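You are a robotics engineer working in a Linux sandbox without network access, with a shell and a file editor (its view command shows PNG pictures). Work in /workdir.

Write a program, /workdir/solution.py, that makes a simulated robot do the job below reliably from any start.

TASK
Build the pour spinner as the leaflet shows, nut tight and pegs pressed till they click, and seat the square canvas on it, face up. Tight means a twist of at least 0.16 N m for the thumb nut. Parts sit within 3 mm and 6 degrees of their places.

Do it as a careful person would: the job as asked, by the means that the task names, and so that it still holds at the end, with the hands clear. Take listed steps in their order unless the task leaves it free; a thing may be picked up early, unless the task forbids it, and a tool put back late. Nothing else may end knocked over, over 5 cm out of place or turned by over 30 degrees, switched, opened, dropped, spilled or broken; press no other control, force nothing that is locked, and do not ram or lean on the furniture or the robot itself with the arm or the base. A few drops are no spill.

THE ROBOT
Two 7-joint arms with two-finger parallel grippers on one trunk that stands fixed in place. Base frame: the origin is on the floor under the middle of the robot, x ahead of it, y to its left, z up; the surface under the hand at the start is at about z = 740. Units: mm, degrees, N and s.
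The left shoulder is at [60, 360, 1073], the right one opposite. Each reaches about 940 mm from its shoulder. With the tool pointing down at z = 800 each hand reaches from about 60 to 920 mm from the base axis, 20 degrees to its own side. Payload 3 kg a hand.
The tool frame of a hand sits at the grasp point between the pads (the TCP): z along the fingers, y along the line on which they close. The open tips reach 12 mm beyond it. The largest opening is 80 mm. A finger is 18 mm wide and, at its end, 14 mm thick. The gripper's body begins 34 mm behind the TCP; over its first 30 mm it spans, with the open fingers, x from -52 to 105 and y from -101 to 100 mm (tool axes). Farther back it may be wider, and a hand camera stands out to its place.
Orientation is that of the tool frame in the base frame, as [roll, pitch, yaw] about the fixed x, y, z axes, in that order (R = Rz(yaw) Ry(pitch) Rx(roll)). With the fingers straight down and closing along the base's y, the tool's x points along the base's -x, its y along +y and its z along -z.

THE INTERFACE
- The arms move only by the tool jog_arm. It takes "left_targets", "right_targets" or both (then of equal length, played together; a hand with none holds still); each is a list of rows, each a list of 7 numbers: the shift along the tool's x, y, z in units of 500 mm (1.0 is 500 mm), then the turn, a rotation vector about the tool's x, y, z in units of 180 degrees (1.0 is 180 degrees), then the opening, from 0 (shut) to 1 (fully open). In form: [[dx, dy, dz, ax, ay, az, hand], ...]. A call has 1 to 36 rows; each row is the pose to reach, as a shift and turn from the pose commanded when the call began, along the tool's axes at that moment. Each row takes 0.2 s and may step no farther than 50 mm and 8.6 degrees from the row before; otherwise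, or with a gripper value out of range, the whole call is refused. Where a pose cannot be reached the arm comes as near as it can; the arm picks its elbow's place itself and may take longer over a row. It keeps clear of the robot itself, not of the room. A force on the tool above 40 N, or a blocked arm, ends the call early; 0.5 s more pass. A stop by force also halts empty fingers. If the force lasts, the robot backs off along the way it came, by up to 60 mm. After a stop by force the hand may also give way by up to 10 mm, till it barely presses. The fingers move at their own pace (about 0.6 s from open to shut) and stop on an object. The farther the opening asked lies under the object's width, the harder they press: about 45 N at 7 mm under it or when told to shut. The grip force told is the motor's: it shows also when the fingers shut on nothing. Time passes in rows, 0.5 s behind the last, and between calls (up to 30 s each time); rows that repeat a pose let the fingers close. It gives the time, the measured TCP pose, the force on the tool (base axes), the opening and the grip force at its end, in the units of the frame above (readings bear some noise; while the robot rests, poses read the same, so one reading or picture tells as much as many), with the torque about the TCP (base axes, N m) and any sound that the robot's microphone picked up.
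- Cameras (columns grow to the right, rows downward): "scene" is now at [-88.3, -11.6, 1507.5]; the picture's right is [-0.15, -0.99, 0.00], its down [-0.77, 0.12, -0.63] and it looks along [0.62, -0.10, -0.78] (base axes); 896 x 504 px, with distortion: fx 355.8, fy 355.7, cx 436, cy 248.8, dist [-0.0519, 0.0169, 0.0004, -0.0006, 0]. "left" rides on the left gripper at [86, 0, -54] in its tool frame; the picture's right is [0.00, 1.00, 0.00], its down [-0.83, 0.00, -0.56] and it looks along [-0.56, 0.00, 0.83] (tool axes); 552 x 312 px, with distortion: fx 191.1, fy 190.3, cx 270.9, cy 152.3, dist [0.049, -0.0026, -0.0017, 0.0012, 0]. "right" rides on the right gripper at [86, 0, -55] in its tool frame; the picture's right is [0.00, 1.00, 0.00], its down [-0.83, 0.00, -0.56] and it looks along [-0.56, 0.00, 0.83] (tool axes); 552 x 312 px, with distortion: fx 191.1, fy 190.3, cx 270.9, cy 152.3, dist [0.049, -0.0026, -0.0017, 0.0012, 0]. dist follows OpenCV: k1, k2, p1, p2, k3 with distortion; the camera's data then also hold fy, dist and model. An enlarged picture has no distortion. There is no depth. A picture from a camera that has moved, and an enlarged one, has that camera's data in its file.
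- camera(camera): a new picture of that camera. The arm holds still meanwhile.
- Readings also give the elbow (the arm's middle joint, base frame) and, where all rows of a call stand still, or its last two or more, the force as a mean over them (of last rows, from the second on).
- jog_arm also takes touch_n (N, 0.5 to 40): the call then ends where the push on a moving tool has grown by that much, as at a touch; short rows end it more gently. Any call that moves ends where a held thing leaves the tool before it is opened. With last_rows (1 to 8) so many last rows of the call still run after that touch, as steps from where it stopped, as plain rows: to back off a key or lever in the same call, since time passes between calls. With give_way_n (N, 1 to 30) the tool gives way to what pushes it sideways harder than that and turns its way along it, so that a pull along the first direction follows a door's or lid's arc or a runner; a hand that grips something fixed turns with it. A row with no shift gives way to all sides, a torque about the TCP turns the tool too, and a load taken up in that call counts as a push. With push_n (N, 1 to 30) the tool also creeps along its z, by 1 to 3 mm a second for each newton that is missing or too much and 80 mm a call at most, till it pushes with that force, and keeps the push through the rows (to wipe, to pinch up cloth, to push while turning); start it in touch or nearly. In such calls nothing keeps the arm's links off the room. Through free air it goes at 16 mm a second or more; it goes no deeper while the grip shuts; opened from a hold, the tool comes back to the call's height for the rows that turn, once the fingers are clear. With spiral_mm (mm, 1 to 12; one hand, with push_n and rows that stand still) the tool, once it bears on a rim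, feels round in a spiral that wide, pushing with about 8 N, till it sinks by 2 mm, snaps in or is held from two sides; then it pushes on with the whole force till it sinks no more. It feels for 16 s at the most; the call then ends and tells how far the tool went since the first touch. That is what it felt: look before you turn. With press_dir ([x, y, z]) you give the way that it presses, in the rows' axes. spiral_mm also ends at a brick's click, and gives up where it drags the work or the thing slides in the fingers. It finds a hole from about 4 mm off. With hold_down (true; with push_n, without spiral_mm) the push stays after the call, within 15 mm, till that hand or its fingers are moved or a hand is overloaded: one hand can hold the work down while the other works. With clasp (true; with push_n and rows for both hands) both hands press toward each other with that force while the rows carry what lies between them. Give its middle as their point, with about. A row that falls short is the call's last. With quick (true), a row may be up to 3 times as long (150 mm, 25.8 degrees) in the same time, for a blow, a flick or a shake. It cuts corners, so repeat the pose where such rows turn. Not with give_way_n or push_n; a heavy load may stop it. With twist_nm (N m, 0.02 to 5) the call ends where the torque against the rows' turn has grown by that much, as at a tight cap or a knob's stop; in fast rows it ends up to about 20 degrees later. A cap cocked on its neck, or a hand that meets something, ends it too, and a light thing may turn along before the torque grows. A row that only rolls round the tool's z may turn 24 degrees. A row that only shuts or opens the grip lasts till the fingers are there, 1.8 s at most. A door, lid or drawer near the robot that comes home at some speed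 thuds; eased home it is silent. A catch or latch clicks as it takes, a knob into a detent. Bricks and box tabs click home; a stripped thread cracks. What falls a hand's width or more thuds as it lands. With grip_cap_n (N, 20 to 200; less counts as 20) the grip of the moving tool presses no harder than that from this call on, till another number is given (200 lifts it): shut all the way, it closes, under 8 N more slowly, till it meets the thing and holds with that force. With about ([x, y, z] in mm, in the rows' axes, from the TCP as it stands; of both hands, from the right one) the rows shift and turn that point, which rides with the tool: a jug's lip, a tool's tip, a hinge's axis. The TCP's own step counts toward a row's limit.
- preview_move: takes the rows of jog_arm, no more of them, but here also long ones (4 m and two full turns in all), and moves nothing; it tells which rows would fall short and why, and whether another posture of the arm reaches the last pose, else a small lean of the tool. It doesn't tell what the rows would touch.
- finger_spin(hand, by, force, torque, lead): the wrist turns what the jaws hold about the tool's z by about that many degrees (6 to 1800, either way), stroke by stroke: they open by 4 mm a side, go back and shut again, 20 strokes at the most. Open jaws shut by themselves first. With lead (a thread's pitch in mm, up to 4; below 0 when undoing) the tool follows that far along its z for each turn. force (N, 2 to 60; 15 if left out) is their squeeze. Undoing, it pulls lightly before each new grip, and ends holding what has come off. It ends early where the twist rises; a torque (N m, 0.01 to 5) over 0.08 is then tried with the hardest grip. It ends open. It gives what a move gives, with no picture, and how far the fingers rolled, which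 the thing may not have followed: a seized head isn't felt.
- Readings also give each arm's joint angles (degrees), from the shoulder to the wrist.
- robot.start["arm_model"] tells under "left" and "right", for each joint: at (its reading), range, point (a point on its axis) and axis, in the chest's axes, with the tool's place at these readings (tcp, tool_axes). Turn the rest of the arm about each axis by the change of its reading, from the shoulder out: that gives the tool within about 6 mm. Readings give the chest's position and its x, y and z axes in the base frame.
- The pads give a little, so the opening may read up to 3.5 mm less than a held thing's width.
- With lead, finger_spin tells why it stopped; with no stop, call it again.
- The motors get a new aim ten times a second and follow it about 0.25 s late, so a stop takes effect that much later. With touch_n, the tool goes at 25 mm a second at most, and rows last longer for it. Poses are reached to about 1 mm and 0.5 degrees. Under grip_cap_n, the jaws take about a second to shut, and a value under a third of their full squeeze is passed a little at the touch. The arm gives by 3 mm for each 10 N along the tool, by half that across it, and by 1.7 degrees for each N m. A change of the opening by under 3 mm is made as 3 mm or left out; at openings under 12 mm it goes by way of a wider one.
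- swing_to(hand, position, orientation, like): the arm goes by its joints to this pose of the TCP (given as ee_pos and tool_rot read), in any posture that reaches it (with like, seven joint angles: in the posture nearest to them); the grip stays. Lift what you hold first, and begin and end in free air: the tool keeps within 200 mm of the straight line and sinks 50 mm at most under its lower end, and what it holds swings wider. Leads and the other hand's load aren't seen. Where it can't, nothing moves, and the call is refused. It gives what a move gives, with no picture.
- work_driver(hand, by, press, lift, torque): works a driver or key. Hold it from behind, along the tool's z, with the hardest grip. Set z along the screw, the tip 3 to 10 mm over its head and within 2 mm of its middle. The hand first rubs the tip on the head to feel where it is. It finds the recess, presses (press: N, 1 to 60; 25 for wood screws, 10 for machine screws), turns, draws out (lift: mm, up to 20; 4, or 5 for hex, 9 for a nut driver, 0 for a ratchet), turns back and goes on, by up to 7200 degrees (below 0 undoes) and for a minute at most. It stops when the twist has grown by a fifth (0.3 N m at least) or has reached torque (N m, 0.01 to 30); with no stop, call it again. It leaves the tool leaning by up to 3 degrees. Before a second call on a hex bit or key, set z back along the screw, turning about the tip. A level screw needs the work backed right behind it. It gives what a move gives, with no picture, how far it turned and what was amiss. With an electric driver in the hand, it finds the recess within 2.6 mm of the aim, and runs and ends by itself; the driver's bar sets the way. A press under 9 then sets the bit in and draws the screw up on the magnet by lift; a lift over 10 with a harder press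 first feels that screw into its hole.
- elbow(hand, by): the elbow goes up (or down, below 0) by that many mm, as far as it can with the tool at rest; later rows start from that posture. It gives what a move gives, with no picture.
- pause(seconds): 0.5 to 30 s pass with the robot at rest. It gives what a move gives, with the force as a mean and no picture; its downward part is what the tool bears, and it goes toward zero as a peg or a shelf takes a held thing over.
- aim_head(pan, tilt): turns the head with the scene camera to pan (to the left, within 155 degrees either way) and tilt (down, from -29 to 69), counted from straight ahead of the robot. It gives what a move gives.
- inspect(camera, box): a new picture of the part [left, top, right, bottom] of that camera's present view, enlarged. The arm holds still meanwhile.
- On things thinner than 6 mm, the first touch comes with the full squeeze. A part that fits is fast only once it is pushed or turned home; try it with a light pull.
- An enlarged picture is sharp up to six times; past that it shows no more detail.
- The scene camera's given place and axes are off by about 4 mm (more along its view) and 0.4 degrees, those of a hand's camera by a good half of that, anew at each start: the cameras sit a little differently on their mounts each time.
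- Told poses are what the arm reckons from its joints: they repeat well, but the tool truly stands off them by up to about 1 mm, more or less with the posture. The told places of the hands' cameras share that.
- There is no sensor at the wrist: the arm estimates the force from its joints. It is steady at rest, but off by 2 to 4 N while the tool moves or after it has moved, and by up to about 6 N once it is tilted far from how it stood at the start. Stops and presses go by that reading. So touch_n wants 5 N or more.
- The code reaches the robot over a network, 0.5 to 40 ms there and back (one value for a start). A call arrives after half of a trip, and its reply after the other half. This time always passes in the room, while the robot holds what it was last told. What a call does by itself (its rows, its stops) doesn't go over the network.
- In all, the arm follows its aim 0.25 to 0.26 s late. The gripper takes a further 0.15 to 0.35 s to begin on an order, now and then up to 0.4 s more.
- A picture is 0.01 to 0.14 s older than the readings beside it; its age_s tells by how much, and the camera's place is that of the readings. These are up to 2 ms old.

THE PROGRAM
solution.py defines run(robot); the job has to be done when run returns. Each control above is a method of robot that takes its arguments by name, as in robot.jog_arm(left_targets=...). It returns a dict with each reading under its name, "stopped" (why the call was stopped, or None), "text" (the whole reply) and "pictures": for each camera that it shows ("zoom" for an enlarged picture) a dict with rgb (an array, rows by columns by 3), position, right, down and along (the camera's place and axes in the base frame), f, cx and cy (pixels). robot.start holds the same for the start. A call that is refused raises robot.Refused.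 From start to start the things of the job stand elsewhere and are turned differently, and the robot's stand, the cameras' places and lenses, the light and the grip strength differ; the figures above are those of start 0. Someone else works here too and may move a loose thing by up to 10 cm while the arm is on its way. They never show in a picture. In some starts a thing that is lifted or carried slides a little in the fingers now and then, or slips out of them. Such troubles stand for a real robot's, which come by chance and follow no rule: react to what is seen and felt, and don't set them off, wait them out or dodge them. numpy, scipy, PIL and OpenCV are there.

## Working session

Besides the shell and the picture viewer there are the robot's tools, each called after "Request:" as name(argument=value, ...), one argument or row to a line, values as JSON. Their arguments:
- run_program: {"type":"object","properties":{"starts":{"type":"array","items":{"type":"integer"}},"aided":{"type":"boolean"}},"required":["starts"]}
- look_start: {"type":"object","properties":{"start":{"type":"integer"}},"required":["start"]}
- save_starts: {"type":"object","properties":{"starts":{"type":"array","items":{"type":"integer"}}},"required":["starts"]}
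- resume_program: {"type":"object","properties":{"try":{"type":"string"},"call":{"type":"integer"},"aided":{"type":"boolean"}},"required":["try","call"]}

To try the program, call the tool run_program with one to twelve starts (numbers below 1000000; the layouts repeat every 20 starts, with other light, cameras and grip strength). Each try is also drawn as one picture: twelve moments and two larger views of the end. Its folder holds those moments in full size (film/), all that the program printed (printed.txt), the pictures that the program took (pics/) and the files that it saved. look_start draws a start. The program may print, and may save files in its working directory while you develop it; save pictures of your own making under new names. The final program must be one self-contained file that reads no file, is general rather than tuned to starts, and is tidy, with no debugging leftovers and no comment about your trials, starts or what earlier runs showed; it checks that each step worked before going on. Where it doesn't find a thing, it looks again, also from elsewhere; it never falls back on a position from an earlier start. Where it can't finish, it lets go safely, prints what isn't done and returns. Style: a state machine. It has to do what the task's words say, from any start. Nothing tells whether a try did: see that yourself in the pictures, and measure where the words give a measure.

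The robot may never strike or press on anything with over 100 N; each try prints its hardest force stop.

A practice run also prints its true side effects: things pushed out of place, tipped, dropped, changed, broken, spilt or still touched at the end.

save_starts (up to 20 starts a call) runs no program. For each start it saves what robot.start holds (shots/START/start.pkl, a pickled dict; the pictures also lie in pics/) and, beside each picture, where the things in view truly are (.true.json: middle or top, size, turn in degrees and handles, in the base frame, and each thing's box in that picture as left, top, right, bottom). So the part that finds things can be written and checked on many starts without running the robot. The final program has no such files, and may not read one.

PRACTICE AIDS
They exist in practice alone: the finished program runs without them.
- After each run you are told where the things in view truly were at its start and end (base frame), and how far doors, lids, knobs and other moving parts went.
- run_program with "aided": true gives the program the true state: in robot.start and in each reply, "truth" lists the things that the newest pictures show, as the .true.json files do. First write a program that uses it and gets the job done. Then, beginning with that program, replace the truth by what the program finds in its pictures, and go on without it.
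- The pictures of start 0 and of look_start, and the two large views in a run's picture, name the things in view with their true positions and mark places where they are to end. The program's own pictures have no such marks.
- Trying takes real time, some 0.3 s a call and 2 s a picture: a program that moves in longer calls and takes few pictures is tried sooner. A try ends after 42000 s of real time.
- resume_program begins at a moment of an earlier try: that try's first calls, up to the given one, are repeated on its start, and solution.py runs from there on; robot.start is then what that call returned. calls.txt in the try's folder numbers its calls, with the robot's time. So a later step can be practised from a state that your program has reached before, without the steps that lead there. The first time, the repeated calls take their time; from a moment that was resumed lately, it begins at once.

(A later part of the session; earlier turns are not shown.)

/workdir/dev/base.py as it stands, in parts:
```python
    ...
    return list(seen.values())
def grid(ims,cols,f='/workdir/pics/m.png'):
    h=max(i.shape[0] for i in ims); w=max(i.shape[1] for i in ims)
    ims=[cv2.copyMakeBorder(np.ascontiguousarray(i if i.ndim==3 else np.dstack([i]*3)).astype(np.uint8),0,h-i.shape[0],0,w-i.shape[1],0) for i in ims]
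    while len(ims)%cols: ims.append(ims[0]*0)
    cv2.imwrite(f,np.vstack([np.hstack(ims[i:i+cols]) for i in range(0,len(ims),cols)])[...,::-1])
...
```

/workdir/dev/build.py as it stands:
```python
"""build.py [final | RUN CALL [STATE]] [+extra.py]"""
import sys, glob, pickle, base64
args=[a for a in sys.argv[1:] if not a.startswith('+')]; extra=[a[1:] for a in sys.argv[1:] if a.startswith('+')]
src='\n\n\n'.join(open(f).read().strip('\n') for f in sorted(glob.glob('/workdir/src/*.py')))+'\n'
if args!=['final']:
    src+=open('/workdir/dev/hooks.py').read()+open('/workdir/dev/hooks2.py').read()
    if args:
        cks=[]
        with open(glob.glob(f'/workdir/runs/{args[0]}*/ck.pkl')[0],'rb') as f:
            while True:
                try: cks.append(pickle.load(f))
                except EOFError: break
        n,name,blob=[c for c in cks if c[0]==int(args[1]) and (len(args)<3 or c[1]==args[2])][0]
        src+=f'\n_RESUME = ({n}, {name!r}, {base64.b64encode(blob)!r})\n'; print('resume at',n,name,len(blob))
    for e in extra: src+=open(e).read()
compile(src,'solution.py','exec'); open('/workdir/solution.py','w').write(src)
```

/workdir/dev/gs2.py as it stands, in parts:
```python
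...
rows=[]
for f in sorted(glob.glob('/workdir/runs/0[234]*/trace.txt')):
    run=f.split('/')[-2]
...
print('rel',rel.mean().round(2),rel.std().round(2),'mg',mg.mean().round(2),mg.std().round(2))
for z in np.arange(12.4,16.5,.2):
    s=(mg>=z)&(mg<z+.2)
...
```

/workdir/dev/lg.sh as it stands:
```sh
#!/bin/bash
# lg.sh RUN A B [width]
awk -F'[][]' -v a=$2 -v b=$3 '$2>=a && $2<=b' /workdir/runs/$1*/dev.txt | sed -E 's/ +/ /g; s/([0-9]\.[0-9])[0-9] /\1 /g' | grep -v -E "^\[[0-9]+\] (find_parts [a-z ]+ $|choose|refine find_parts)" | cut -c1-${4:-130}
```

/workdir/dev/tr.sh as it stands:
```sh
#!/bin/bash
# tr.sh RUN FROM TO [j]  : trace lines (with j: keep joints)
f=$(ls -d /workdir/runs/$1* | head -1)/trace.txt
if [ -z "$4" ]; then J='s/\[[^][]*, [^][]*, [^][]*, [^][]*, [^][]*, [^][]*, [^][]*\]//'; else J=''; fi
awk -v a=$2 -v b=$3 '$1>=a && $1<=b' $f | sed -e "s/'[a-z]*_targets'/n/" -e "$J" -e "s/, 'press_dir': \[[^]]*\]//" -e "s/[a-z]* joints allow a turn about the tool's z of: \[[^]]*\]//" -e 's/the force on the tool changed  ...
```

```bash
cd /workdir; sh dev/tr.sh 045_start234 29 52 | cut -c1-170; sh dev/lg.sh 045_start234 29 52 170; sed "s#runs/0\[234\]\*#runs/045*#; s/np.arange(12.4,16.5,.2)/np.arange(13,18,.4)/; s/z+.2/z+.4/" dev/gs2.py > /tmp/g.py && python3 /tmp/g.py
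```

```text
29 38.6 pause r {seconds: 0.5} [389.8,-503.6,1073.3] [-179.7,0.0,-180.0] [-2.4,0.1,-1.1] 40.0 0.1 
30 None inspect r {camera: scene,box: [256,168,608,365]} 
31 47.7 jog r {n: 20} [430.6,67.2,812.1] [179.9,-0.1,179.8] [0.1,-0.5,-1.5] 47.0 0.0 
32 48.7 pause r {seconds: 0.5} [430.5,67.1,812.1] [179.9,-0.1,179.8] [0.0,-0.4,-1.4] 47.0 0.1 
33 None inspect r {camera: right,box: [186,110,351,203]} 
34 50.6 jog r {n: 4} [432.2,67.7,787.3] [-180.0,0.0,-164.7] [-1.0,2.4,-1.4] 47.0 0.0 
35 52.7 jog r {n: 8,touch_n: 8} [431.9,67.7,754.8] [180.0,0.0,-164.8] [1.1,-0.3,-0.2] 47.0 0.1 
36 55.0 jog r {n: 5} [432.0,67.7,754.9] [180.0,0.0,-164.8] [1.1,-0.3,-0.2] 0.0 18.1 
37 56.2 jog r {n: 1} [432.0,67.7,754.9] [180.0,0.0,-164.8] [1.2,-0.3,-0.2] 3.8 0.0 
38 57.2 pause r {seconds: 0.5} [432.0,67.7,754.9] [180.0,0.0,-164.8] [1.2,-0.2,-0.1] 3.8 0.0 
39 59.1 jog r {n: 7,touch_n: 12} [432.1,67.6,788.8] [180.0,0.1,-164.8] [0.4,0.7,0.3] 3.8 0.1 
40 60.7 jog r {n: 5} [432.3,67.4,877.1] [-180.0,0.1,-164.7] [0.6,0.2,-2.2] 3.8 0.0 
41 63.2 jog r {n: 10} [635.6,-90.3,921.3] [179.8,-15.1,-179.8] [0.2,-1.4,-1.6] 80.0 0.0 
42 64.3 pause r {seconds: 0.5} [635.4,-90.1,921.4] [179.8,-15.1,-179.8] [0.2,-1.3,-1.5] 80.0 0.1 
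43 None camera r {camera: right} 
44 None inspect r {camera: right,box: [127,73,411,234]} 
45 66.2 jog r {n: 3} [635.1,-89.8,962.3] [179.8,-15.0,-179.8] [0.0,1.2,-1.5] 80.0 0.0 
46 69.9 jog r {n: 16} [388.7,-503.7,1073.0] [-180.0,-0.1,180.0] [1.5,1.7,-0.9] 80.0 0.1 
47 70.9 pause r {seconds: 0.5} [389.1,-503.5,1073.0] [-179.9,-0.1,180.0] [1.3,1.4,-0.8] 80.0 0.1 
48 72.4 swing_to r {hand: right,position: [389.471199520288,-503.6507159679328,1073.0],like: ,orientation: [-179.94000002071402,-0.06000000121846677,-179.99997905603496]}
49 None inspect r {camera: scene,box: [256,168,608,365]} 
50 79.0 jog r {n: 21} [521.8,82.7,810.9] [-179.8,0.0,-90.2] [-1.1,0.7,-1.3] 47.0 0.0 
51 80.1 pause r {seconds: 0.5} [521.5,81.6,810.7] [-179.7,0.0,-90.3] [-0.7,1.1,-1.2] 47.0 0.1 
52 None inspect r {camera: right,box: [187,111,352,205]} 
[30] refine survey leaflet s=0.9 at [ 810.9 -126.3 741.6] d=[-1.0 -2.3 0. ] r=[0. 0. 1.]
[30] refine_any find_flat canvas s=0.8 [ 690.2 -290.6 776.54] rv[0. 0. 0.2]
[30] refine_any find_flat canvas s=0.6 [858.8 18.4 776.59] rv[ 0. -0. 2.]
[30] refine_any find_flat canvas s=0.4 [881.0 11.6 776.59] rv[-0. -0. -1.]
[30] refine_any find_flat canvas s=0.8 [ 691.7 -290.6 776.59] rv[-0. -0. 0.4]
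[30] refine_any find_flat canvas s=0.8 [ 691.8 -290.1 776.57] rv[ 0. -0. 0.3]
[30] refine survey canvas s=0.8 at [ 691.4 -290.9 776.5] d=[-0.4 -0.7 -0.05] r=[0. 0. 0.2]
[30] find_parts ring 0.9 [430. 66. 748.] t0 | 0.9 [430. 66. 748.] t0
[30] find_parts hub 0.8 [ 535. -254. 756.] t0 | 0.8 [ 535. -254. 756.] t0
[30] find_parts blue arm 0.8 [524. -93. 755.] t0
[30] find_parts orange arm 0.8 [617. 51. 755.] t0
[30] find_parts nut 0.9 [ 541. -398. 749.] t0
[30] find_parts peg 0.9 [768. -61. 754.] t90 | 0.9 [544. 148. 754.] t90 | 0.9 [ 483. -374. 754.] t90 | 0.8 [ 471. -280. 754.] t90
[30] == next_step 
[30] == approach ring [430.2 66.3 741.58] rv[-0. 0. 0.]
[33] find_parts ring 0.9 [432. 68. 748.] t0 | 0.9 [432. 68. 748.] t0
[33] refine_any locate ring s=0.9 [431.9 67.8 741.62] rv[ 0. -0. 0.]
[33] == grasp ring [431.9 67.8 741.62] rv[ 0. -0. 0.]
[36] TROUBLE the fingers did not close on the part
[36] == recover ring 
[40] == review ring 
[43] refine_any find_flat base s=0.8 [659.7 -90.5 741.63] rv[-0. -0. -0.]
[44] refine_any measure_spinner base s=0.8 [660.7 -90.2 741.55] rv[-0. -0. 0.]
[44] == search ring 
[49] find_parts ring 0.9 [522. 82. 748.] t0 | 0.9 [522. 82. 748.] t0
[49] find_parts hub 0.8 [ 535. -254. 756.] t0 | 0.8 [ 535. -254. 756.] t0
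[49] find_parts blue arm 0.8 [524. -93. 755.] t0
[49] find_parts orange arm 0.8 [617. 51. 755.] t0
[49] find_parts nut 0.9 [ 541. -398. 749.] t0
[49] find_parts peg 0.9 [768. -61. 754.] t90 | 0.9 [544. 148. 754.] t90 | 0.9 [ 483. -374. 754.] t90 | 0.8 [ 471. -280. 754.] t90
[49] == next_step ring 
[49] == approach ring [521.9 82.1 741.58] rv[-0. -0. -0.]
[52] find_parts ring 0.9 [524. 83. 748.] t0 | 0.9 [524. 83. 748.] t0
[52] refine_any locate ring s=0.9 [523.8 83.3 741.69] rv[ 0. -0. 0.]
[52] == grasp ring [523.8 83.3 741.69] rv[ 0. -0. 0.]
48 48
[]
rel 15.41 0.32 mg 15.4 0.41
14.2 n=  2 narrow=1.00 missed=0.00 refasten=0.00
14.6 n=  4 narrow=1.00 missed=0.25 refasten=0.00
15.0 n= 21 narrow=0.90 missed=0.10 refasten=0.05
15.4 n= 16 narrow=0.88 missed=0.12 refasten=0.00
15.8 n=  2 narrow=1.00 missed=0.50 refasten=0.00
16.2 n=  2 narrow=0.50 missed=0.00 refasten=0.00
16.6 n=  1 narrow=1.00 missed=0.00 refasten=0.00
```

```bash
cd /workdir && python3 dev/build.py final && python3 dev/lint.py && cp solution.py dev/solution_046.py && sed -n 1,40p solution.py && grep -n -i "truth\|open(\|pickle\|print(\|debug\|trial\|sleep\|import " solution.py | cut -c1-150; awk 'length>120' solution.py | wc -l; python3 -m pyflakes solution.py 2>&1 | head; ls runs | sed 's/.*start//' | sort -n | uniq | tr '\n' ' '
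```

```text
2413 lines
"""Builds the pour spinner from its kit and seats the square canvas on it."""

import math
from collections import Counter, namedtuple
from contextlib import suppress
from enum import Enum, auto
from functools import cached_property, lru_cache
from itertools import product, takewhile

import cv2
import numpy as np
from scipy import ndimage
from scipy.spatial import ConvexHull
from scipy.spatial.transform import Rotation


# ------------------------------------------------------------------ geometry

UP = np.array([0.0, 0.0, 1.0])


def vec(*values):
    return np.array(values, float)


def unit(v):
    v = np.asarray(v, float)
    return v / np.maximum(np.linalg.norm(v, axis=-1, keepdims=True), 1e-12)


def norm(v):
    return float(np.linalg.norm(v))


def turn(rotvec):
    """Rotation matrix of a rotation vector in degrees."""
    return cv2.Rodrigues(np.radians(np.asarray(rotvec, float)))[0]


def turn_of(R):
3:import math
4:from collections import Counter, namedtuple
5:from contextlib import suppress
6:from enum import Enum, auto
7:from functools import cached_property, lru_cache
8:from itertools import product, takewhile
10:import cv2
11:import numpy as np
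12:from scipy import ndimage
13:from scipy.spatial import ConvexHull
14:from scipy.spatial.transform import Rotation
766:def match_footprint(inner, outer, grid, depth, yaws):
791:    match = match_footprint(inner, outer, grid, depth, yaws)
814:    return match_footprint(hidden, bare, grid, lambda x, y: np.where(x < 50, np.maximum(-x, abs(y) - 210), 99),
1048:    def open(self, opening, rows=1):
2056:        arm.open(round(arm.width) + 2 * JAW_PLAY, rows=3)
2154:        self.arm.open(WIDTHS[self.part.kind] + JAW_PLAY)
2251:        arm.open(WIDE_OPEN, rows=10)
2277:        arm.open(WIDE_OPEN if at_canvas else round(arm.width) + 4 + JAW_PLAY * bool(arm.held_width))
2396:            print(f"Not fitted: {', '.join(STEPS[self.step:])}. Last trouble: {self.trouble}.")
2405:    def lower_and_open(self):
0
python3.13: No module named pyflakes
0 1 2 3 4 5 6 7 8 9 10 11 12 13 14 15 16 17 18 19 20 21 22 23 24 25 26 27 28 29 30 31 32 33 34 35 36 37 38 39 40 41 42 43 44 45 46 47 48 49 50 51 52 53 54 55 56 57 58 59 60 61 62 63 64 65 66 67 68 69 70 71 72 73 74 75 76 77 78 79 80 81 82 83 84 85 86 87 88 89 90 91 92 93 94 95 96 97 98 99 100 101 102 103 104 105 106 107 108 109 120 121 122 123 124 125 126 127 128 129 140 141 142 143 144 145 146 147 148 149 160 161 162 163 164 165 166 167 168 200 201 202 203 204 205 206 207 208 209 210 211 212 213 214 215 216 217 218 219 220 221 222 223 224 225 226 227 228 229 230 231 232 233 234 235 236 237 238 239 
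```

Request:
run_program(
  starts=[240,241,242,243,244,245,246,247,248,249],
)

```text
start 240: the program ran to its end; ended at 793 s after 395 calls; force stops 0; side effects: none; picture: runs/046_start240/film.png
truly, at the start (base frame, mm): thrust ring middle [392.0, 100.0, 746.0], turned 77.0 degrees; slotted hub middle [373.0, -226.0, 754.0], turned 141.0 degrees; blue spinner arm middle [567.0, 65.0, 753.0], turned -1.0 degrees; orange spinner arm middle [630.0, 115.0, 753.0], turned 3.0 degrees; square canvas middle [630.0, -332.0, 783.0], turned -93.0 degrees; thumb nut middle [488.0, -221.0, 747.0], turned -94.0 degrees; canvas peg middle [662.0, 168.0, 752.0], turned 112.0 degrees; canvas peg middle [356.0, -45.0, 752.0], turned 66.0 degrees; canvas peg middle [722.0, -133.0, 752.0], turned -120.0 degrees; canvas peg middle [461.0, -343.0, 752.0], turned 35.0 degrees; long whisk middle [635.0, 233.0, 841.0], turned -90.0 degrees; red-tipped battery middle [635.0, 285.0, 771.0], turned -90.0 degrees; whisk holder middle [635.0, 280.0, 814.0], turned -90.0 degrees; red-tipped battery middle [635.0, 330.0, 771.0], turned -90.0 degrees; battery cap middle [510.0, 235.0, 752.0], turned -90.0 degrees; green mixing beaker middle [510.0, 320.0, 779.0], turned -90.0 degrees
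truly, at the end (base frame, mm): thrust ring middle [610.0, -90.0, 770.0], turned 106.0 degrees; slotted hub middle [610.0, -89.0, 790.0], turned 135.0 degrees; blue spinner arm middle [610.0, -90.0, 805.0], turned 135.0 degrees; orange spinner arm middle [610.0, -90.0, 805.0], turned -135.0 degrees; square canvas middle [610.0, -90.0, 837.0], turned -90.0 degrees; thumb nut middle [610.0, -90.0, 817.0], turned 41.0 degrees; canvas peg middle [672.0, -28.0, 823.0], turned 37.0 degrees; canvas peg middle [548.0, -152.0, 823.0], turned 120.0 degrees; canvas peg middle [548.0, -28.0, 823.0], turned 148.0 degrees; canvas peg middle [673.0, -151.0, 823.0], turned 127.0 degrees; mixer arm middle [485.0, 634.0, 750.0], turned -90.0 degrees; green mixing beaker middle [510.0, 320.0, 779.0], turned -90.0 degrees; mixer stand base middle [595.0, 474.0, 764.0], turned -90.0 degrees; long whisk middle [635.0, 233.0, 841.0], turned -90.0 degrees; red-tipped battery middle [635.0, 330.0, 771.0], turned -90.0 degrees; canvas rest middle [630.0, -332.0, 757.0], turned -93.0 degrees

start 241: the program ran to its end; ended at 835 s after 420 calls; force stops 0; side effects: none; picture: runs/046_start241/film.png
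truly, at the start (base frame, mm): thrust ring middle [426.0, -182.0, 746.0], turned -27.0 degrees; slotted hub middle [499.0, -421.0, 754.0], turned -130.0 degrees; blue spinner arm middle [608.0, 3.0, 753.0], turned 3.0 degrees; orange spinner arm middle [568.0, 78.0, 753.0], turned 4.0 degrees; square canvas middle [647.0, -412.0, 783.0], turned -89.0 degrees; thumb nut middle [393.0, -326.0, 747.0], turned 157.0 degrees; canvas peg middle [444.0, -33.0, 752.0], turned 119.0 degrees; canvas peg middle [350.0, 16.0, 752.0], turned 69.0 degrees; canvas peg middle [617.0, -282.0, 752.0], turned 164.0 degrees; canvas peg middle [495.0, -263.0, 752.0], turned -26.0 degrees; long whisk middle [635.0, 183.0, 841.0], turned -90.0 degrees; battery cap middle [510.0, 185.0, 752.0], turned -90.0 degrees; canvas rest middle [647.0, -412.0, 757.0], turned -89.0 degrees; green mixing beaker middle [510.0, 270.0, 779.0], turned -90.0 degrees; whisk holder middle [635.0, 230.0, 814.0], turned -90.0 degrees; red-tipped battery middle [635.0, 235.0, 771.0], turned -90.0 degrees
truly, at the end (base frame, mm): thrust ring middle [610.0, -140.0, 770.0], turned 4.0 degrees; slotted hub middle [610.0, -139.0, 790.0], turned -45.0 degrees; blue spinner arm middle [610.0, -139.0, 805.0], turned -45.0 degrees; orange spinner arm middle [609.0, -140.0, 805.0], turned -135.0 degrees; square canvas middle [610.0, -140.0, 837.0], turned -90.0 degrees; thumb nut middle [610.0, -140.0, 817.0], turned -116.0 degrees; canvas peg middle [672.0, -78.0, 823.0], turned 64.0 degrees; canvas peg middle [548.0, -77.0, 823.0], turned 128.0 degrees; canvas peg middle [672.0, -201.0, 823.0], turned 124.0 degrees; mixer arm middle [485.0, 584.0, 750.0], turned -90.0 degrees; mixer stand base middle [595.0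, 425.0, 764.0], turned -90.0 degrees; green mixing beaker middle [510.0, 270.0, 779.0], turned -90.0 degrees; canvas rest middle [647.0, -412.0, 757.0], turned -89.0 degrees; red-tipped battery middle [635.0, 280.0, 771.0], turned -90.0 degrees

start 242: the program ran to its end; ended at 816 s after 408 calls; force stops 0; side effects: none; picture: runs/046_start242/film.png
truly, at the start (base frame, mm): thrust ring middle [456.0, 34.0, 746.0], turned 75.0 degrees; slotted hub middle [367.0, -168.0, 754.0], turned -87.0 degrees; blue spinner arm middle [606.0, 94.0, 753.0], turned 3.0 degrees; orange spinner arm middle [719.0, 148.0, 753.0], turned 0.0 degrees; square canvas middle [592.0, -260.0, 783.0], turned -87.0 degrees; thumb nut middle [587.0, 217.0, 747.0], turned 114.0 degrees; canvas peg middle [437.0, 129.0, 752.0], turned 66.0 degrees; canvas peg middle [495.0, 174.0, 752.0], turned 74.0 degrees; canvas peg middle [401.0, 26.0, 752.0], turned -34.0 degrees; canvas peg middle [501.0, -120.0, 752.0], turned 132.0 degrees; long whisk middle [635.0, 283.0, 841.0], turned -90.0 degrees; red-tipped battery middle [635.0, 335.0, 771.0], turned -90.0 degrees; whisk holder middle [635.0, 330.0, 814.0], turned -90.0 degrees; red-tipped battery middle [635.0, 380.0, 771.0], turned -90.0 degrees; canvas rest middle [592.0, -260.0, 757.0], turned -87.0 degrees; battery cap middle [510.0, 285.0, 752.0], turned -90.0 degrees
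truly, at the end (base frame, mm): thrust ring middle [610.0, -40.0, 770.0], turned 111.0 degrees; slotted hub middle [610.0, -40.0, 790.0], turned -135.0 degrees; blue spinner arm middle [610.0, -41.0, 805.0], turned 135.0 degrees; orange spinner arm middle [610.0, -41.0, 805.0], turned -135.0 degrees; square canvas middle [610.0, -40.0, 836.0], turned -90.0 degrees; thumb nut middle [610.0, -40.0, 817.0], turned 175.0 degrees; canvas peg middle [672.0, -103.0, 823.0], turned 19.0 degrees; canvas peg middle [672.0, 21.0, 823.0], turned 59.0 degrees; canvas peg middle [548.0, -103.0, 823.0], turned -135.0 degrees; canvas peg middle [548.0, 21.0, 823.0], turned 133.0 degrees; green mixing beaker middle [510.0, 370.0, 779.0], turned -90.0 degrees; mixer stand base middle [595.0, 524.0, 764.0], turned -90.0 degrees; mixer arm middle [485.0, 684.0, 750.0], turned -90.0 degrees; long whisk middle [635.0, 283.0, 841.0], turned -90.0 degrees; battery cap middle [510.0, 285.0, 752.0], turned -90.0 degrees; red-tipped battery middle [635.0, 380.0, 771.0], turned -90.0 degrees

start 243: the program ran to its end; ended at 905 s after 453 calls; force stops 0; side effects: none; picture: runs/046_start243/film.png
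truly, at the start (base frame, mm): thrust ring middle [725.0, -84.0, 746.0], turned -39.0 degrees; slotted hub middle [412.0, -371.0, 754.0], turned 147.0 degrees; blue spinner arm middle [597.0, -10.0, 753.0], turned 11.0 degrees; orange spinner arm middle [701.0, 78.0, 753.0], turned -165.0 degrees; square canvas middle [606.0, -396.0, 783.0], turned -69.0 degrees; thumb nut middle [448.0, -39.0, 747.0], turned -128.0 degrees; canvas peg middle [527.0, 83.0, 752.0], turned 8.0 degrees; canvas peg middle [432.0, 81.0, 752.0], turned -125.0 degrees; canvas peg middle [484.0, -135.0, 752.0], turned 180.0 degrees; canvas peg middle [498.0, -201.0, 752.0], turned -71.0 degrees; long whisk middle [635.0, 183.0, 841.0], turned -90.0 degrees; red-tipped battery middle [635.0, 235.0, 771.0], turned -90.0 degrees; whisk holder middle [635.0, 230.0, 814.0], turned -90.0 degrees; battery cap middle [510.0, 185.0, 752.0], turned -90.0 degrees; red-tipped battery middle [635.0, 280.0, 771.0], turned -90.0 degrees; green mixing beaker middle [510.0, 270.0, 779.0], turned -90.0 degrees
truly, at the end (base frame, mm): slotted hub middle [610.0, -140.0, 790.0], turned -135.0 degrees; blue spinner arm middle [611.0, -141.0, 805.0], turned -45.0 degrees; orange spinner arm middle [610.0, -140.0, 805.0], turned -135.0 degrees; square canvas middle [610.0, -140.0, 837.0], turned -90.0 degrees; thumb nut middle [610.0, -140.0, 817.0], turned -24.0 degrees; canvas peg middle [549.0, -78.0, 823.0], turned 123.0 degrees; canvas peg middle [673.0, -79.0, 823.0], turned -135.0 degrees; canvas peg middle [673.0, -203.0, 822.0], turned 110.0 degrees; canvas peg middle [548.0, -202.0, 823.0], turned 169.0 degrees; mixer arm middle [485.0, 584.0, 750.0], turned -90.0 degrees; mixer stand base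 middle [595.0, 424.0, 764.0], turned -90.0 degrees; green mixing beaker middle [510.0, 270.0, 779.0], turned -90.0 degrees; canvas rest middle [606.0, -396.0, 757.0], turned -69.0 degrees; red-tipped battery middle [635.0, 280.0, 771.0], turned -90.0 degrees

start 244: the program ran to its end; ended at 786 s after 394 calls; force stops 0; side effects: none; picture: runs/046_start244/film.png
truly, at the start (base frame, mm): thrust ring middle [442.0, 115.0, 746.0], turned 33.0 degrees; slotted hub middle [359.0, -206.0, 754.0], turned -105.0 degrees; blue spinner arm middle [632.0, 27.0, 753.0], turned -5.0 degrees; orange spinner arm middle [622.0, 101.0, 753.0], turned -2.0 degrees; square canvas middle [686.0, -299.0, 783.0], turned -95.0 degrees; thumb nut middle [716.0, 155.0, 747.0], turned 29.0 degrees; canvas peg middle [539.0, -130.0, 752.0], turned -29.0 degrees; canvas peg middle [413.0, -64.0, 752.0], turned -69.0 degrees; canvas peg middle [555.0, -220.0, 752.0], turned 72.0 degrees; canvas peg middle [521.0, -49.0, 752.0], turned -16.0 degrees; long whisk middle [685.0, 233.0, 841.0], turned -90.0 degrees; battery cap middle [560.0, 235.0, 752.0], turned -90.0 degrees; canvas rest middle [686.0, -299.0, 757.0], turned -95.0 degrees; red-tipped battery middle [685.0, 285.0, 771.0], turned -90.0 degrees; green mixing beaker middle [560.0, 320.0, 779.0], turned -90.0 degrees; whisk holder middle [685.0, 280.0, 814.0], turned -90.0 degrees
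truly, at the end (base frame, mm): thrust ring middle [660.0, -89.0, 770.0], turned 66.0 degrees; slotted hub middle [660.0, -89.0, 790.0], turned -133.0 degrees; blue spinner arm middle [661.0, -90.0, 805.0], turned 138.0 degrees; orange spinner arm middle [660.0, -90.0, 805.0], turned 48.0 degrees; square canvas middle [660.0, -90.0, 837.0], turned -87.0 degrees; thumb nut middle [660.0, -90.0, 817.0], turned 93.0 degrees; canvas peg middle [602.0, -155.0, 824.0], turned 102.0 degrees; canvas peg middle [719.0, -24.0, 823.0], turned -114.0 degrees; canvas peg middle [595.0, -31.0, 823.0], turned 146.0 degrees; canvas peg middle [726.0, -148.0, 823.0], turned 128.0 degrees; mixer arm middle [535.0, 634.0, 750.0], turned -90.0 degrees; green mixing beaker middle [560.0, 320.0, 779.0], turned -90.0 degrees; mixer stand base middle [645.0, 475.0, 764.0], turned -90.0 degrees; battery cap middle [560.0, 235.0, 752.0], turned -90.0 degrees

start 245: the program ran to its end; ended at 746 s after 390 calls; force stops 0; side effects: none; picture: runs/046_start245/film.png
truly, at the start (base frame, mm): thrust ring middle [513.0, 107.0, 746.0], turned -169.0 degrees; slotted hub middle [436.0, -265.0, 754.0], turned -165.0 degrees; blue spinner arm middle [686.0, 3.0, 753.0], turned -3.0 degrees; orange spinner arm middle [740.0, 90.0, 753.0], turned 2.0 degrees; square canvas middle [712.0, -378.0, 783.0], turned -120.0 degrees; thumb nut middle [594.0, 78.0, 747.0], turned 9.0 degrees; canvas peg middle [498.0, -124.0, 752.0], turned 50.0 degrees; canvas peg middle [522.0, -208.0, 752.0], turned 88.0 degrees; canvas peg middle [490.0, -54.0, 752.0], turned 15.0 degrees; canvas peg middle [551.0, -81.0, 752.0], turned -4.0 degrees; long whisk middle [735.0, 183.0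, 841.0], turned -90.0 degrees; green mixing beaker middle [610.0, 270.0, 779.0], turned -90.0 degrees; battery cap middle [610.0, 185.0, 752.0], turned -90.0 degrees; red-tipped battery middle [735.0, 235.0, 771.0], turned -90.0 degrees; whisk holder middle [735.0, 230.0, 814.0], turned -90.0 degrees; red-tipped battery middle [735.0, 280.0, 771.0], turned -90.0 degrees
truly, at the end (base frame, mm): thrust ring middle [710.0, -140.0, 770.0], turned -123.0 degrees; slotted hub middle [710.0, -140.0, 790.0], turned -135.0 degrees; blue spinner arm middle [710.0, -140.0, 805.0], turned 135.0 degrees; orange spinner arm middle [710.0, -140.0, 805.0], turned -135.0 degrees; square canvas middle [710.0, -139.0, 837.0], turned -90.0 degrees; thumb nut middle [710.0, -140.0, 817.0], turned 99.0 degrees; canvas peg middle [647.0, -202.0, 823.0], turned 98.0 degrees; canvas peg middle [648.0, -78.0, 824.0], turned 130.0 degrees; canvas peg middle [772.0, -202.0, 823.0], turned 136.0 degrees; canvas peg middle [772.0, -79.0, 822.0], turned 44.0 degrees; mixer arm middle [585.0, 584.0, 750.0], turned -90.0 degrees; green mixing beaker middle [610.0, 270.0, 779.0], turned -90.0 degrees; mixer stand base middle [695.0, 424.0, 764.0], turned -90.0 degrees

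start 246: the program ran to its end; ended at 889 s after 459 calls; force stops 0; side effects: none; picture: runs/046_start246/film.png
truly, at the start (base frame, mm): thrust ring middle [491.0, 193.0, 746.0], turned 173.0 degrees; slotted hub middle [478.0, -109.0, 754.0], turned 28.0 degrees; blue spinner arm middle [621.0, 106.0, 753.0], turned 6.0 degrees; orange spinner arm middle [344.0, -21.0, 753.0], turned 64.0 degrees; square canvas middle [590.0, -284.0, 783.0], turned -89.0 degrees; thumb nut middle [737.0, -23.0, 747.0], turned 27.0 degrees; canvas peg middle [448.0, 104.0, 752.0], turned 17.0 degrees; canvas peg middle [605.0, 180.0, 752.0], turned -99.0 degrees; canvas peg middle [602.0, 57.0, 752.0], turned 180.0 degrees; canvas peg middle [453.0, -312.0, 752.0], turned 132.0 degrees; long whisk middle [635.0, 283.0, 841.0], turned -90.0 degrees; canvas rest middle [590.0, -284.0, 757.0], turned -89.0 degrees; battery cap middle [510.0, 285.0, 752.0], turned -90.0 degrees; green mixing beaker middle [510.0, 370.0, 779.0], turned -90.0 degrees; red-tipped battery middle [635.0, 335.0, 771.0], turned -90.0 degrees; whisk holder middle [635.0, 330.0, 814.0], turned -90.0 degrees
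truly, at the end (base frame, mm): thrust ring middle [610.0, -40.0, 770.0], turned -161.0 degrees; slotted hub middle [610.0, -40.0, 790.0], turned -45.0 degrees; blue spinner arm middle [610.0, -41.0, 805.0], turned -45.0 degrees; orange spinner arm middle [610.0, -40.0, 805.0], turned 45.0 degrees; square canvas middle [610.0, -41.0, 836.0], turned -90.0 degrees; thumb nut middle [610.0, -40.0, 817.0], turned 156.0 degrees; canvas peg middle [672.0, 21.0, 822.0], turned 44.0 degrees; canvas peg middle [548.0, -103.0, 823.0], turned 56.0 degrees; canvas peg middle [548.0, 21.0, 823.0], turned 126.0 degrees; canvas peg middle [673.0, -103.0, 823.0], turned 115.0 degrees; green mixing beaker middle [510.0, 370.0, 779.0], turned -90.0 degrees; mixer stand base middle [595.0, 524.0, 764.0], turned -90.0 degrees; mixer arm middle [485.0, 684.0, 750.0], turned -90.0 degrees; long whisk middle [635.0, 283.0, 841.0], turned -90.0 degrees; battery cap middle [510.0, 285.0, 752.0], turned -90.0 degrees; red-tipped battery middle [635.0, 380.0, 771.0], turned -90.0 degrees

start 247: the program ran to its end; ended at 869 s after 454 calls; force stops 0; side effects: none; picture: runs/046_start247/film.png
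truly, at the start (base frame, mm): thrust ring middle [393.0, -126.0, 746.0], turned 87.0 degrees; slotted hub middle [426.0, 4.0, 754.0], turned 142.0 degrees; blue spinner arm middle [628.0, 9.0, 753.0], turned -4.0 degrees; orange spinner arm middle [684.0, 97.0, 753.0], turned 6.0 degrees; square canvas middle [624.0, -398.0, 783.0], turned -74.0 degrees; thumb nut middle [667.0, -255.0, 747.0], turned 140.0 degrees; canvas peg middle [452.0, -199.0, 752.0], turned 43.0 degrees; canvas peg middle [336.0, 41.0, 752.0], turned 83.0 degrees; canvas peg middle [530.0, -289.0, 752.0], turned 151.0 degrees; canvas peg middle [386.0, -210.0, 752.0], turned -160.0 degrees; long whisk middle [635.0, 183.0, 841.0], turned -90.0 degrees; canvas rest middle [624.0, -398.0, 757.0], turned -74.0 degrees; spinner base middle [610.0, -140.0, 780.0], turned -90.0 degrees; battery cap middle [510.0, 185.0, 752.0], turned -90.0 degrees; whisk holder middle [635.0, 230.0, 814.0], turned -90.0 degrees; red-tipped battery middle [635.0, 235.0, 771.0], turned -90.0 degrees
truly, at the end (base frame, mm): thrust ring middle [610.0, -140.0, 770.0], turned 132.0 degrees; slotted hub middle [609.0, -139.0, 790.0], turned 135.0 degrees; blue spinner arm middle [609.0, -140.0, 805.0], turned -45.0 degrees; orange spinner arm middle [609.0, -140.0, 805.0], turned 45.0 degrees; square canvas middle [610.0, -140.0, 837.0], turned -90.0 degrees; thumb nut middle [609.0, -140.0, 817.0], turned -89.0 degrees; canvas peg middle [671.0, -202.0, 823.0], turned 137.0 degrees; canvas peg middle [671.0, -77.0, 823.0], turned 43.0 degrees; canvas peg middle [548.0, -202.0, 824.0], turned 39.0 degrees; canvas peg middle [548.0, -77.0, 823.0], turned 131.0 degrees; mixer arm middle [485.0, 584.0, 750.0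], turned -90.0 degrees; mixer stand base middle [595.0, 424.0, 764.0], turned -90.0 degrees; green mixing beaker middle [510.0, 270.0, 779.0], turned -90.0 degrees; canvas rest middle [624.0, -398.0, 757.0], turned -74.0 degrees; red-tipped battery middle [635.0, 280.0, 771.0], turned -90.0 degrees

start 248: the program ran to its end; ended at 804 s after 408 calls; force stops 0; side effects: none; picture: runs/046_start248/film.png
truly, at the start (base frame, mm): thrust ring middle [728.0, -16.0, 746.0], turned 30.0 degrees; slotted hub middle [368.0, -46.0, 754.0], turned -113.0 degrees; blue spinner arm middle [617.0, 84.0, 753.0], turned -4.0 degrees; orange spinner arm middle [421.0, 117.0, 753.0], turned 110.0 degrees; square canvas middle [602.0, -269.0, 783.0], turned -112.0 degrees; thumb nut middle [586.0, 219.0, 747.0], turned -123.0 degrees; canvas peg middle [435.0, -103.0, 752.0], turned -89.0 degrees; canvas peg middle [665.0, 139.0, 752.0], turned -74.0 degrees; canvas peg middle [708.0, -108.0, 752.0], turned -90.0 degrees; canvas peg middle [487.0, -81.0, 752.0], turned -35.0 degrees; long whisk middle [635.0, 283.0, 841.0], turned -90.0 degrees; spinner base middle [610.0, -40.0, 780.0], turned -90.0 degrees; battery cap middle [510.0, 285.0, 752.0], turned -90.0 degrees; canvas rest middle [602.0, -269.0, 757.0], turned -112.0 degrees; whisk holder middle [635.0, 330.0, 814.0], turned -90.0 degrees; red-tipped battery middle [635.0, 335.0, 771.0], turned -90.0 degrees
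truly, at the end (base frame, mm): thrust ring middle [610.0, -40.0, 770.0], turned 91.0 degrees; slotted hub middle [610.0, -39.0, 790.0], turned -135.0 degrees; blue spinner arm middle [610.0, -40.0, 805.0], turned 135.0 degrees; orange spinner arm middle [610.0, -39.0, 805.0], turned 45.0 degrees; square canvas middle [610.0, -40.0, 837.0], turned -90.0 degrees; thumb nut middle [610.0, -40.0, 817.0], turned -42.0 degrees; canvas peg middle [547.0, 22.0, 823.0], turned 12.0 degrees; canvas peg middle [672.0, -101.0, 823.0], turned 125.0 degrees; canvas peg middle [548.0, -101.0, 823.0], turned 29.0 degrees; canvas peg middle [672.0, 23.0, 823.0], turned -148.0 degrees; green mixing beaker middle [510.0, 370.0, 779.0], turned -90.0 degrees; mixer stand base middle [595.0, 524.0, 764.0], turned -90.0 degrees; mixer arm middle [485.0, 684.0, 750.0], turned -90.0 degrees; long whisk middle [635.0, 283.0, 841.0], turned -90.0 degrees; battery cap middle [510.0, 285.0, 752.0], turned -90.0 degrees; red-tipped battery middle [635.0, 380.0, 771.0], turned -90.0 degrees

start 249: the program ran to its end; ended at 686 s after 356 calls; force stops 0; side effects: none; picture: runs/046_start249/film.png
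truly, at the start (base frame, mm): thrust ring middle [485.0, -205.0, 746.0], turned -84.0 degrees; slotted hub middle [486.0, 1.0, 754.0], turned -72.0 degrees; blue spinner arm middle [570.0, 98.0, 753.0], turned 3.0 degrees; orange spinner arm middle [629.0, 197.0, 753.0], turned -1.0 degrees; square canvas middle [624.0, -311.0, 783.0], turned -70.0 degrees; thumb nut middle [406.0, 107.0, 747.0], turned -178.0 degrees; canvas peg middle [364.0, 52.0, 752.0], turned -39.0 degrees; canvas peg middle [382.0, 162.0, 752.0], turned 150.0 degrees; canvas peg middle [549.0, -160.0, 752.0], turned -76.0 degrees; canvas peg middle [488.0, -93.0, 752.0], turned -72.0 degrees; long whisk middle [635.0, 283.0, 841.0], turned -90.0 degrees; battery cap middle [510.0, 285.0, 752.0], turned -90.0 degrees; whisk holder middle [635.0, 330.0, 814.0], turned -90.0 degrees; red-tipped battery middle [635.0, 335.0, 771.0], turned -90.0 degrees; spinner base middle [610.0, -40.0, 780.0], turned -90.0 degrees; green mixing beaker middle [510.0, 370.0, 779.0], turned -90.0 degrees
truly, at the end (base frame, mm): thrust ring middle [610.0, -40.0, 770.0], turned -7.0 degrees; slotted hub middle [609.0, -40.0, 790.0], turned -44.0 degrees; blue spinner arm middle [610.0, -41.0, 805.0], turned 136.0 degrees; orange spinner arm middle [609.0, -41.0, 805.0], turned -133.0 degrees; square canvas middle [609.0, -41.0, 836.0], turned -88.0 degrees; thumb nut middle [610.0, -40.0, 817.0], turned -134.0 degrees; canvas peg middle [546.0, 20.0, 823.0], turned -45.0 degrees; canvas peg middle [549.0, -105.0, 823.0], turned 50.0 degrees; canvas peg middle [669.0, 23.0, 823.0], turned -167.0 degrees; canvas peg middle [673.0, -101.0, 823.0], turned 123.0 degrees; green mixing beaker middle [510.0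, 370.0, 779.0], turned -90.0 degrees; mixer stand base middle [595.0, 524.0, 764.0], turned -90.0 degrees; mixer arm middle [485.0, 684.0, 750.0], turned -90.0 degrees; long whisk middle [635.0, 283.0, 841.0], turned -90.0 degrees; battery cap middle [510.0, 285.0, 752.0], turned -90.0 degrees; red-tipped battery middle [635.0, 380.0, 771.0], turned -90.0 degrees
```

```bash
cd /workdir; cmp solution.py runs/046_start240/solution.py && echo same; ls runs/046_start241 runs/046_start241/film; head -5 runs/046_start241/calls.txt; for s in 240 241 242 243 244 245 246 247 248 249; do echo "$s printed: $(wc -c < runs/046_start$s/printed.txt) camera: $(grep -w camera runs/046_start$s/calls.txt | cut -d' ' -f1 | tr '\n' ' ') spin: $(grep -c finger_spin runs/046_start$s/calls.txt) swing: $(grep swing_to runs/046_start$s/calls.txt | cut -d' ' -f1 | tr '\n' ' ')"; done; cat runs/046_start241/pics/$(ls runs/046_start241/pics | grep json | sed -n 20p)
```

```text
same
runs/046_start241:
calls.txt
film
film.png
pics
printed.txt
solution.py

runs/046_start241/film:
00_0s.png
01_18s.png
02_57s.png
03_82s.png
04_110s.png
05_138s.png
06_202s.png
07_253s.png
08_315s.png
09_520s.png
10_714s.png
11_835s.png
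1 2.0 s jog_arm
2 5.3 s jog_arm
3 5.3 s camera
4 6.4 s jog_arm
5 8.9 s jog_arm
240 printed: 0 camera: 3 8 11 16 19 360 379  spin: 2 swing: 261 395 
241 printed: 0 camera: 3 8 11 16 19 45 65 385 404  spin: 2 swing: 50 148 332 349 420 
242 printed: 0 camera: 3 8 11 16 19 373 392  spin: 3 swing: 322 408 
243 printed: 0 camera: 3 8 11 16 19 223 234 237 241 244 419 438  spin: 2 swing: 229 265 328 
244 printed: 0 camera: 3 8 11 16 19 360 379  spin: 2 swing: 73 
245 printed: 0 camera: 3 8 11 16 19 355 375  spin: 2 swing: 261 
246 printed: 0 camera: 3 8 11 16 19 43 121 424 443  spin: 3 swing: 127 459 
247 printed: 0 camera: 3 8 11 16 19 159 420 439  spin: 2 swing: 368 385 
248 printed: 0 camera: 3 8 11 16 19 374 393  spin: 2 swing: 311 
249 printed: 0 camera: 3 8 11 16 19 322 341  spin: 2 swing: 
{"position": [342.1, -196.4, 863.9], "right": [0.0012, 1.0, 0.0042], "down": [0.8273, -0.0034, 0.5617], "along": [0.5617, 0.0028, -0.8273], "f": 619.2, "cx": 282.4, "cy": 149.9, "age_s": 0.045}
```

View /workdir/runs/046_start241/film.png

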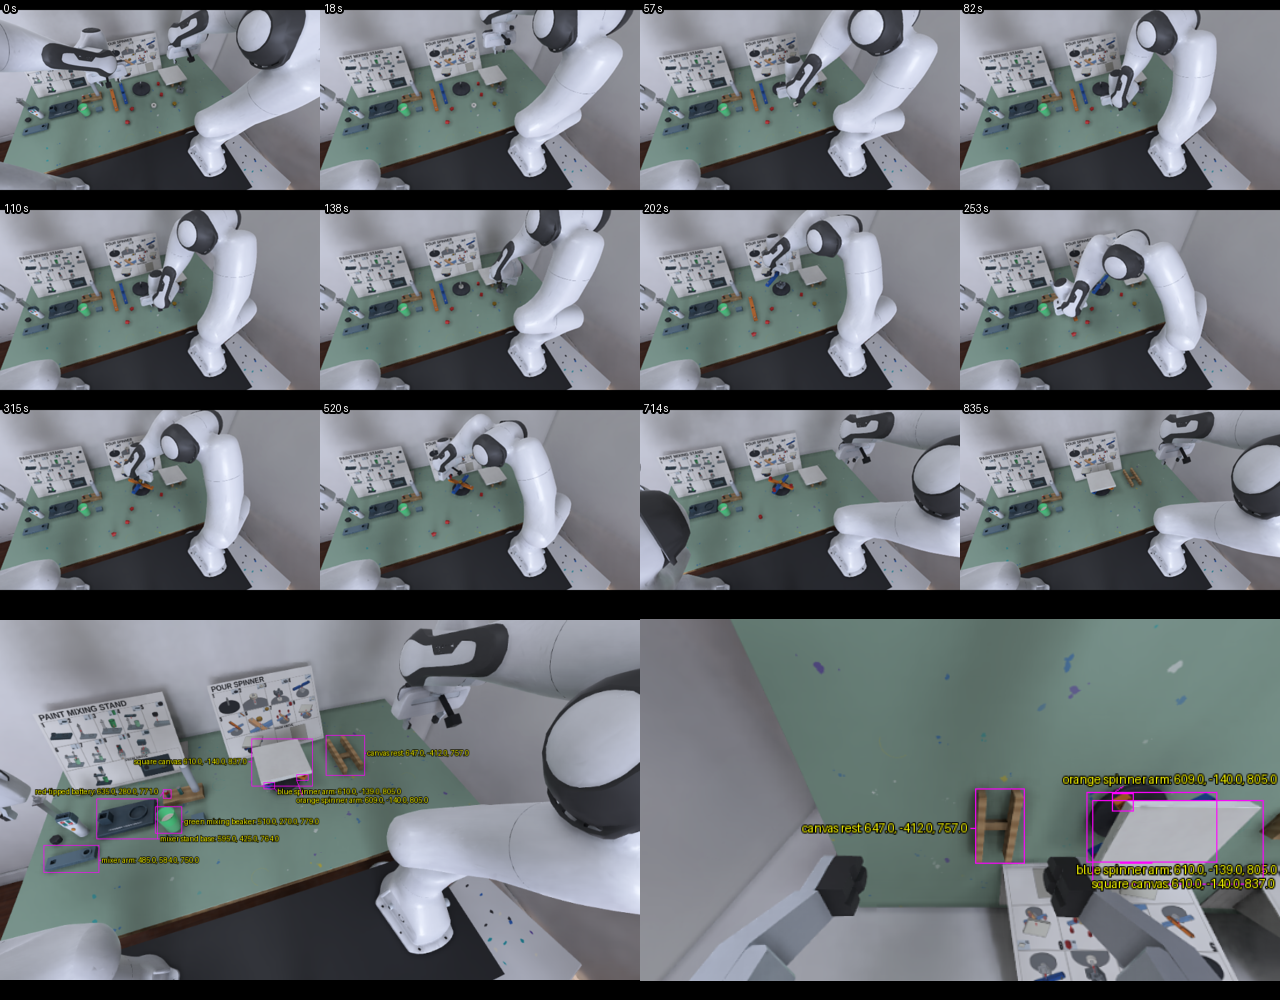

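```bash
cd /workdir && cat > dev/pf.py <<'EOF'
# pf.py cols RUN:a-b ... montage of a final run's own pictures by call number
import sys,glob,cv2,numpy as np,os
ims=[]
for a in sys.argv[2:]:
    run,rg=a.split(':'); lo,hi=map(int,rg.split('-'))
    for f in sorted(glob.glob(f'/workdir/runs/{run}/pics/*.png')):
        n=int(os.path.basename(f).split('_')[0])
        if lo<=n<=hi:
            im=cv2.resize(cv2.imread(f),(400,226),interpolation=cv2.INTER_AREA)
            cv2.putText(im,f'{run[-3:]}:{os.path.basename(f)[:-4]}',(3,15),0,.5,(0,255,255),2); ims.append(im)
c=int(sys.argv[1])
while len(ims)%c: ims.append(ims[0]*0)
cv2.imwrite('/workdir/pics/m.png',np.vstack([np.hstack(ims[i:i+c]) for i in range(0,len(ims),c)])); print(len(ims))
EOF
sed -n 30,70p runs/046_start241/calls.txt | awk '{printf "%s:%s:%s ",$1,$2,substr($4,1,4)}'; echo; python3 dev/pf.py 4 046_start241:32-80 046_start246:32-56
```

```text
30:36.5:insp 31:44.8:jog_ 32:45.9:paus 33:45.9:insp 34:47.5:jog_ 35:49.7:jog_ 36:51.7:jog_ 37:52.9:jog_ 38:53.3:jog_ 39:54.4:jog_ 40:55.5:paus 41:57.4:jog_ 42:58.4:jog_ 43:60.3:jog_ 44:61.4:paus 45:61.4:came 46:61.8:insp 47:63.3:jog_ 48:66.6:jog_ 49:67.7:paus 50:69.2:swin 51:69.2:insp 52:75.1:jog_ 53:76.2:paus 54:76.2:insp 55:77.9:jog_ 56:80.0:jog_ 57:82.0:jog_ 58:83.4:jog_ 59:84.6:jog_ 60:85.6:paus 61:87.5:jog_ 62:88.5:jog_ 63:90.5:jog_ 64:91.5:paus 65:91.5:came 66:91.9:insp 67:93.4:jog_ 68:96.8:jog_ 69:97.8:paus 70:97.8:insp 
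16
```

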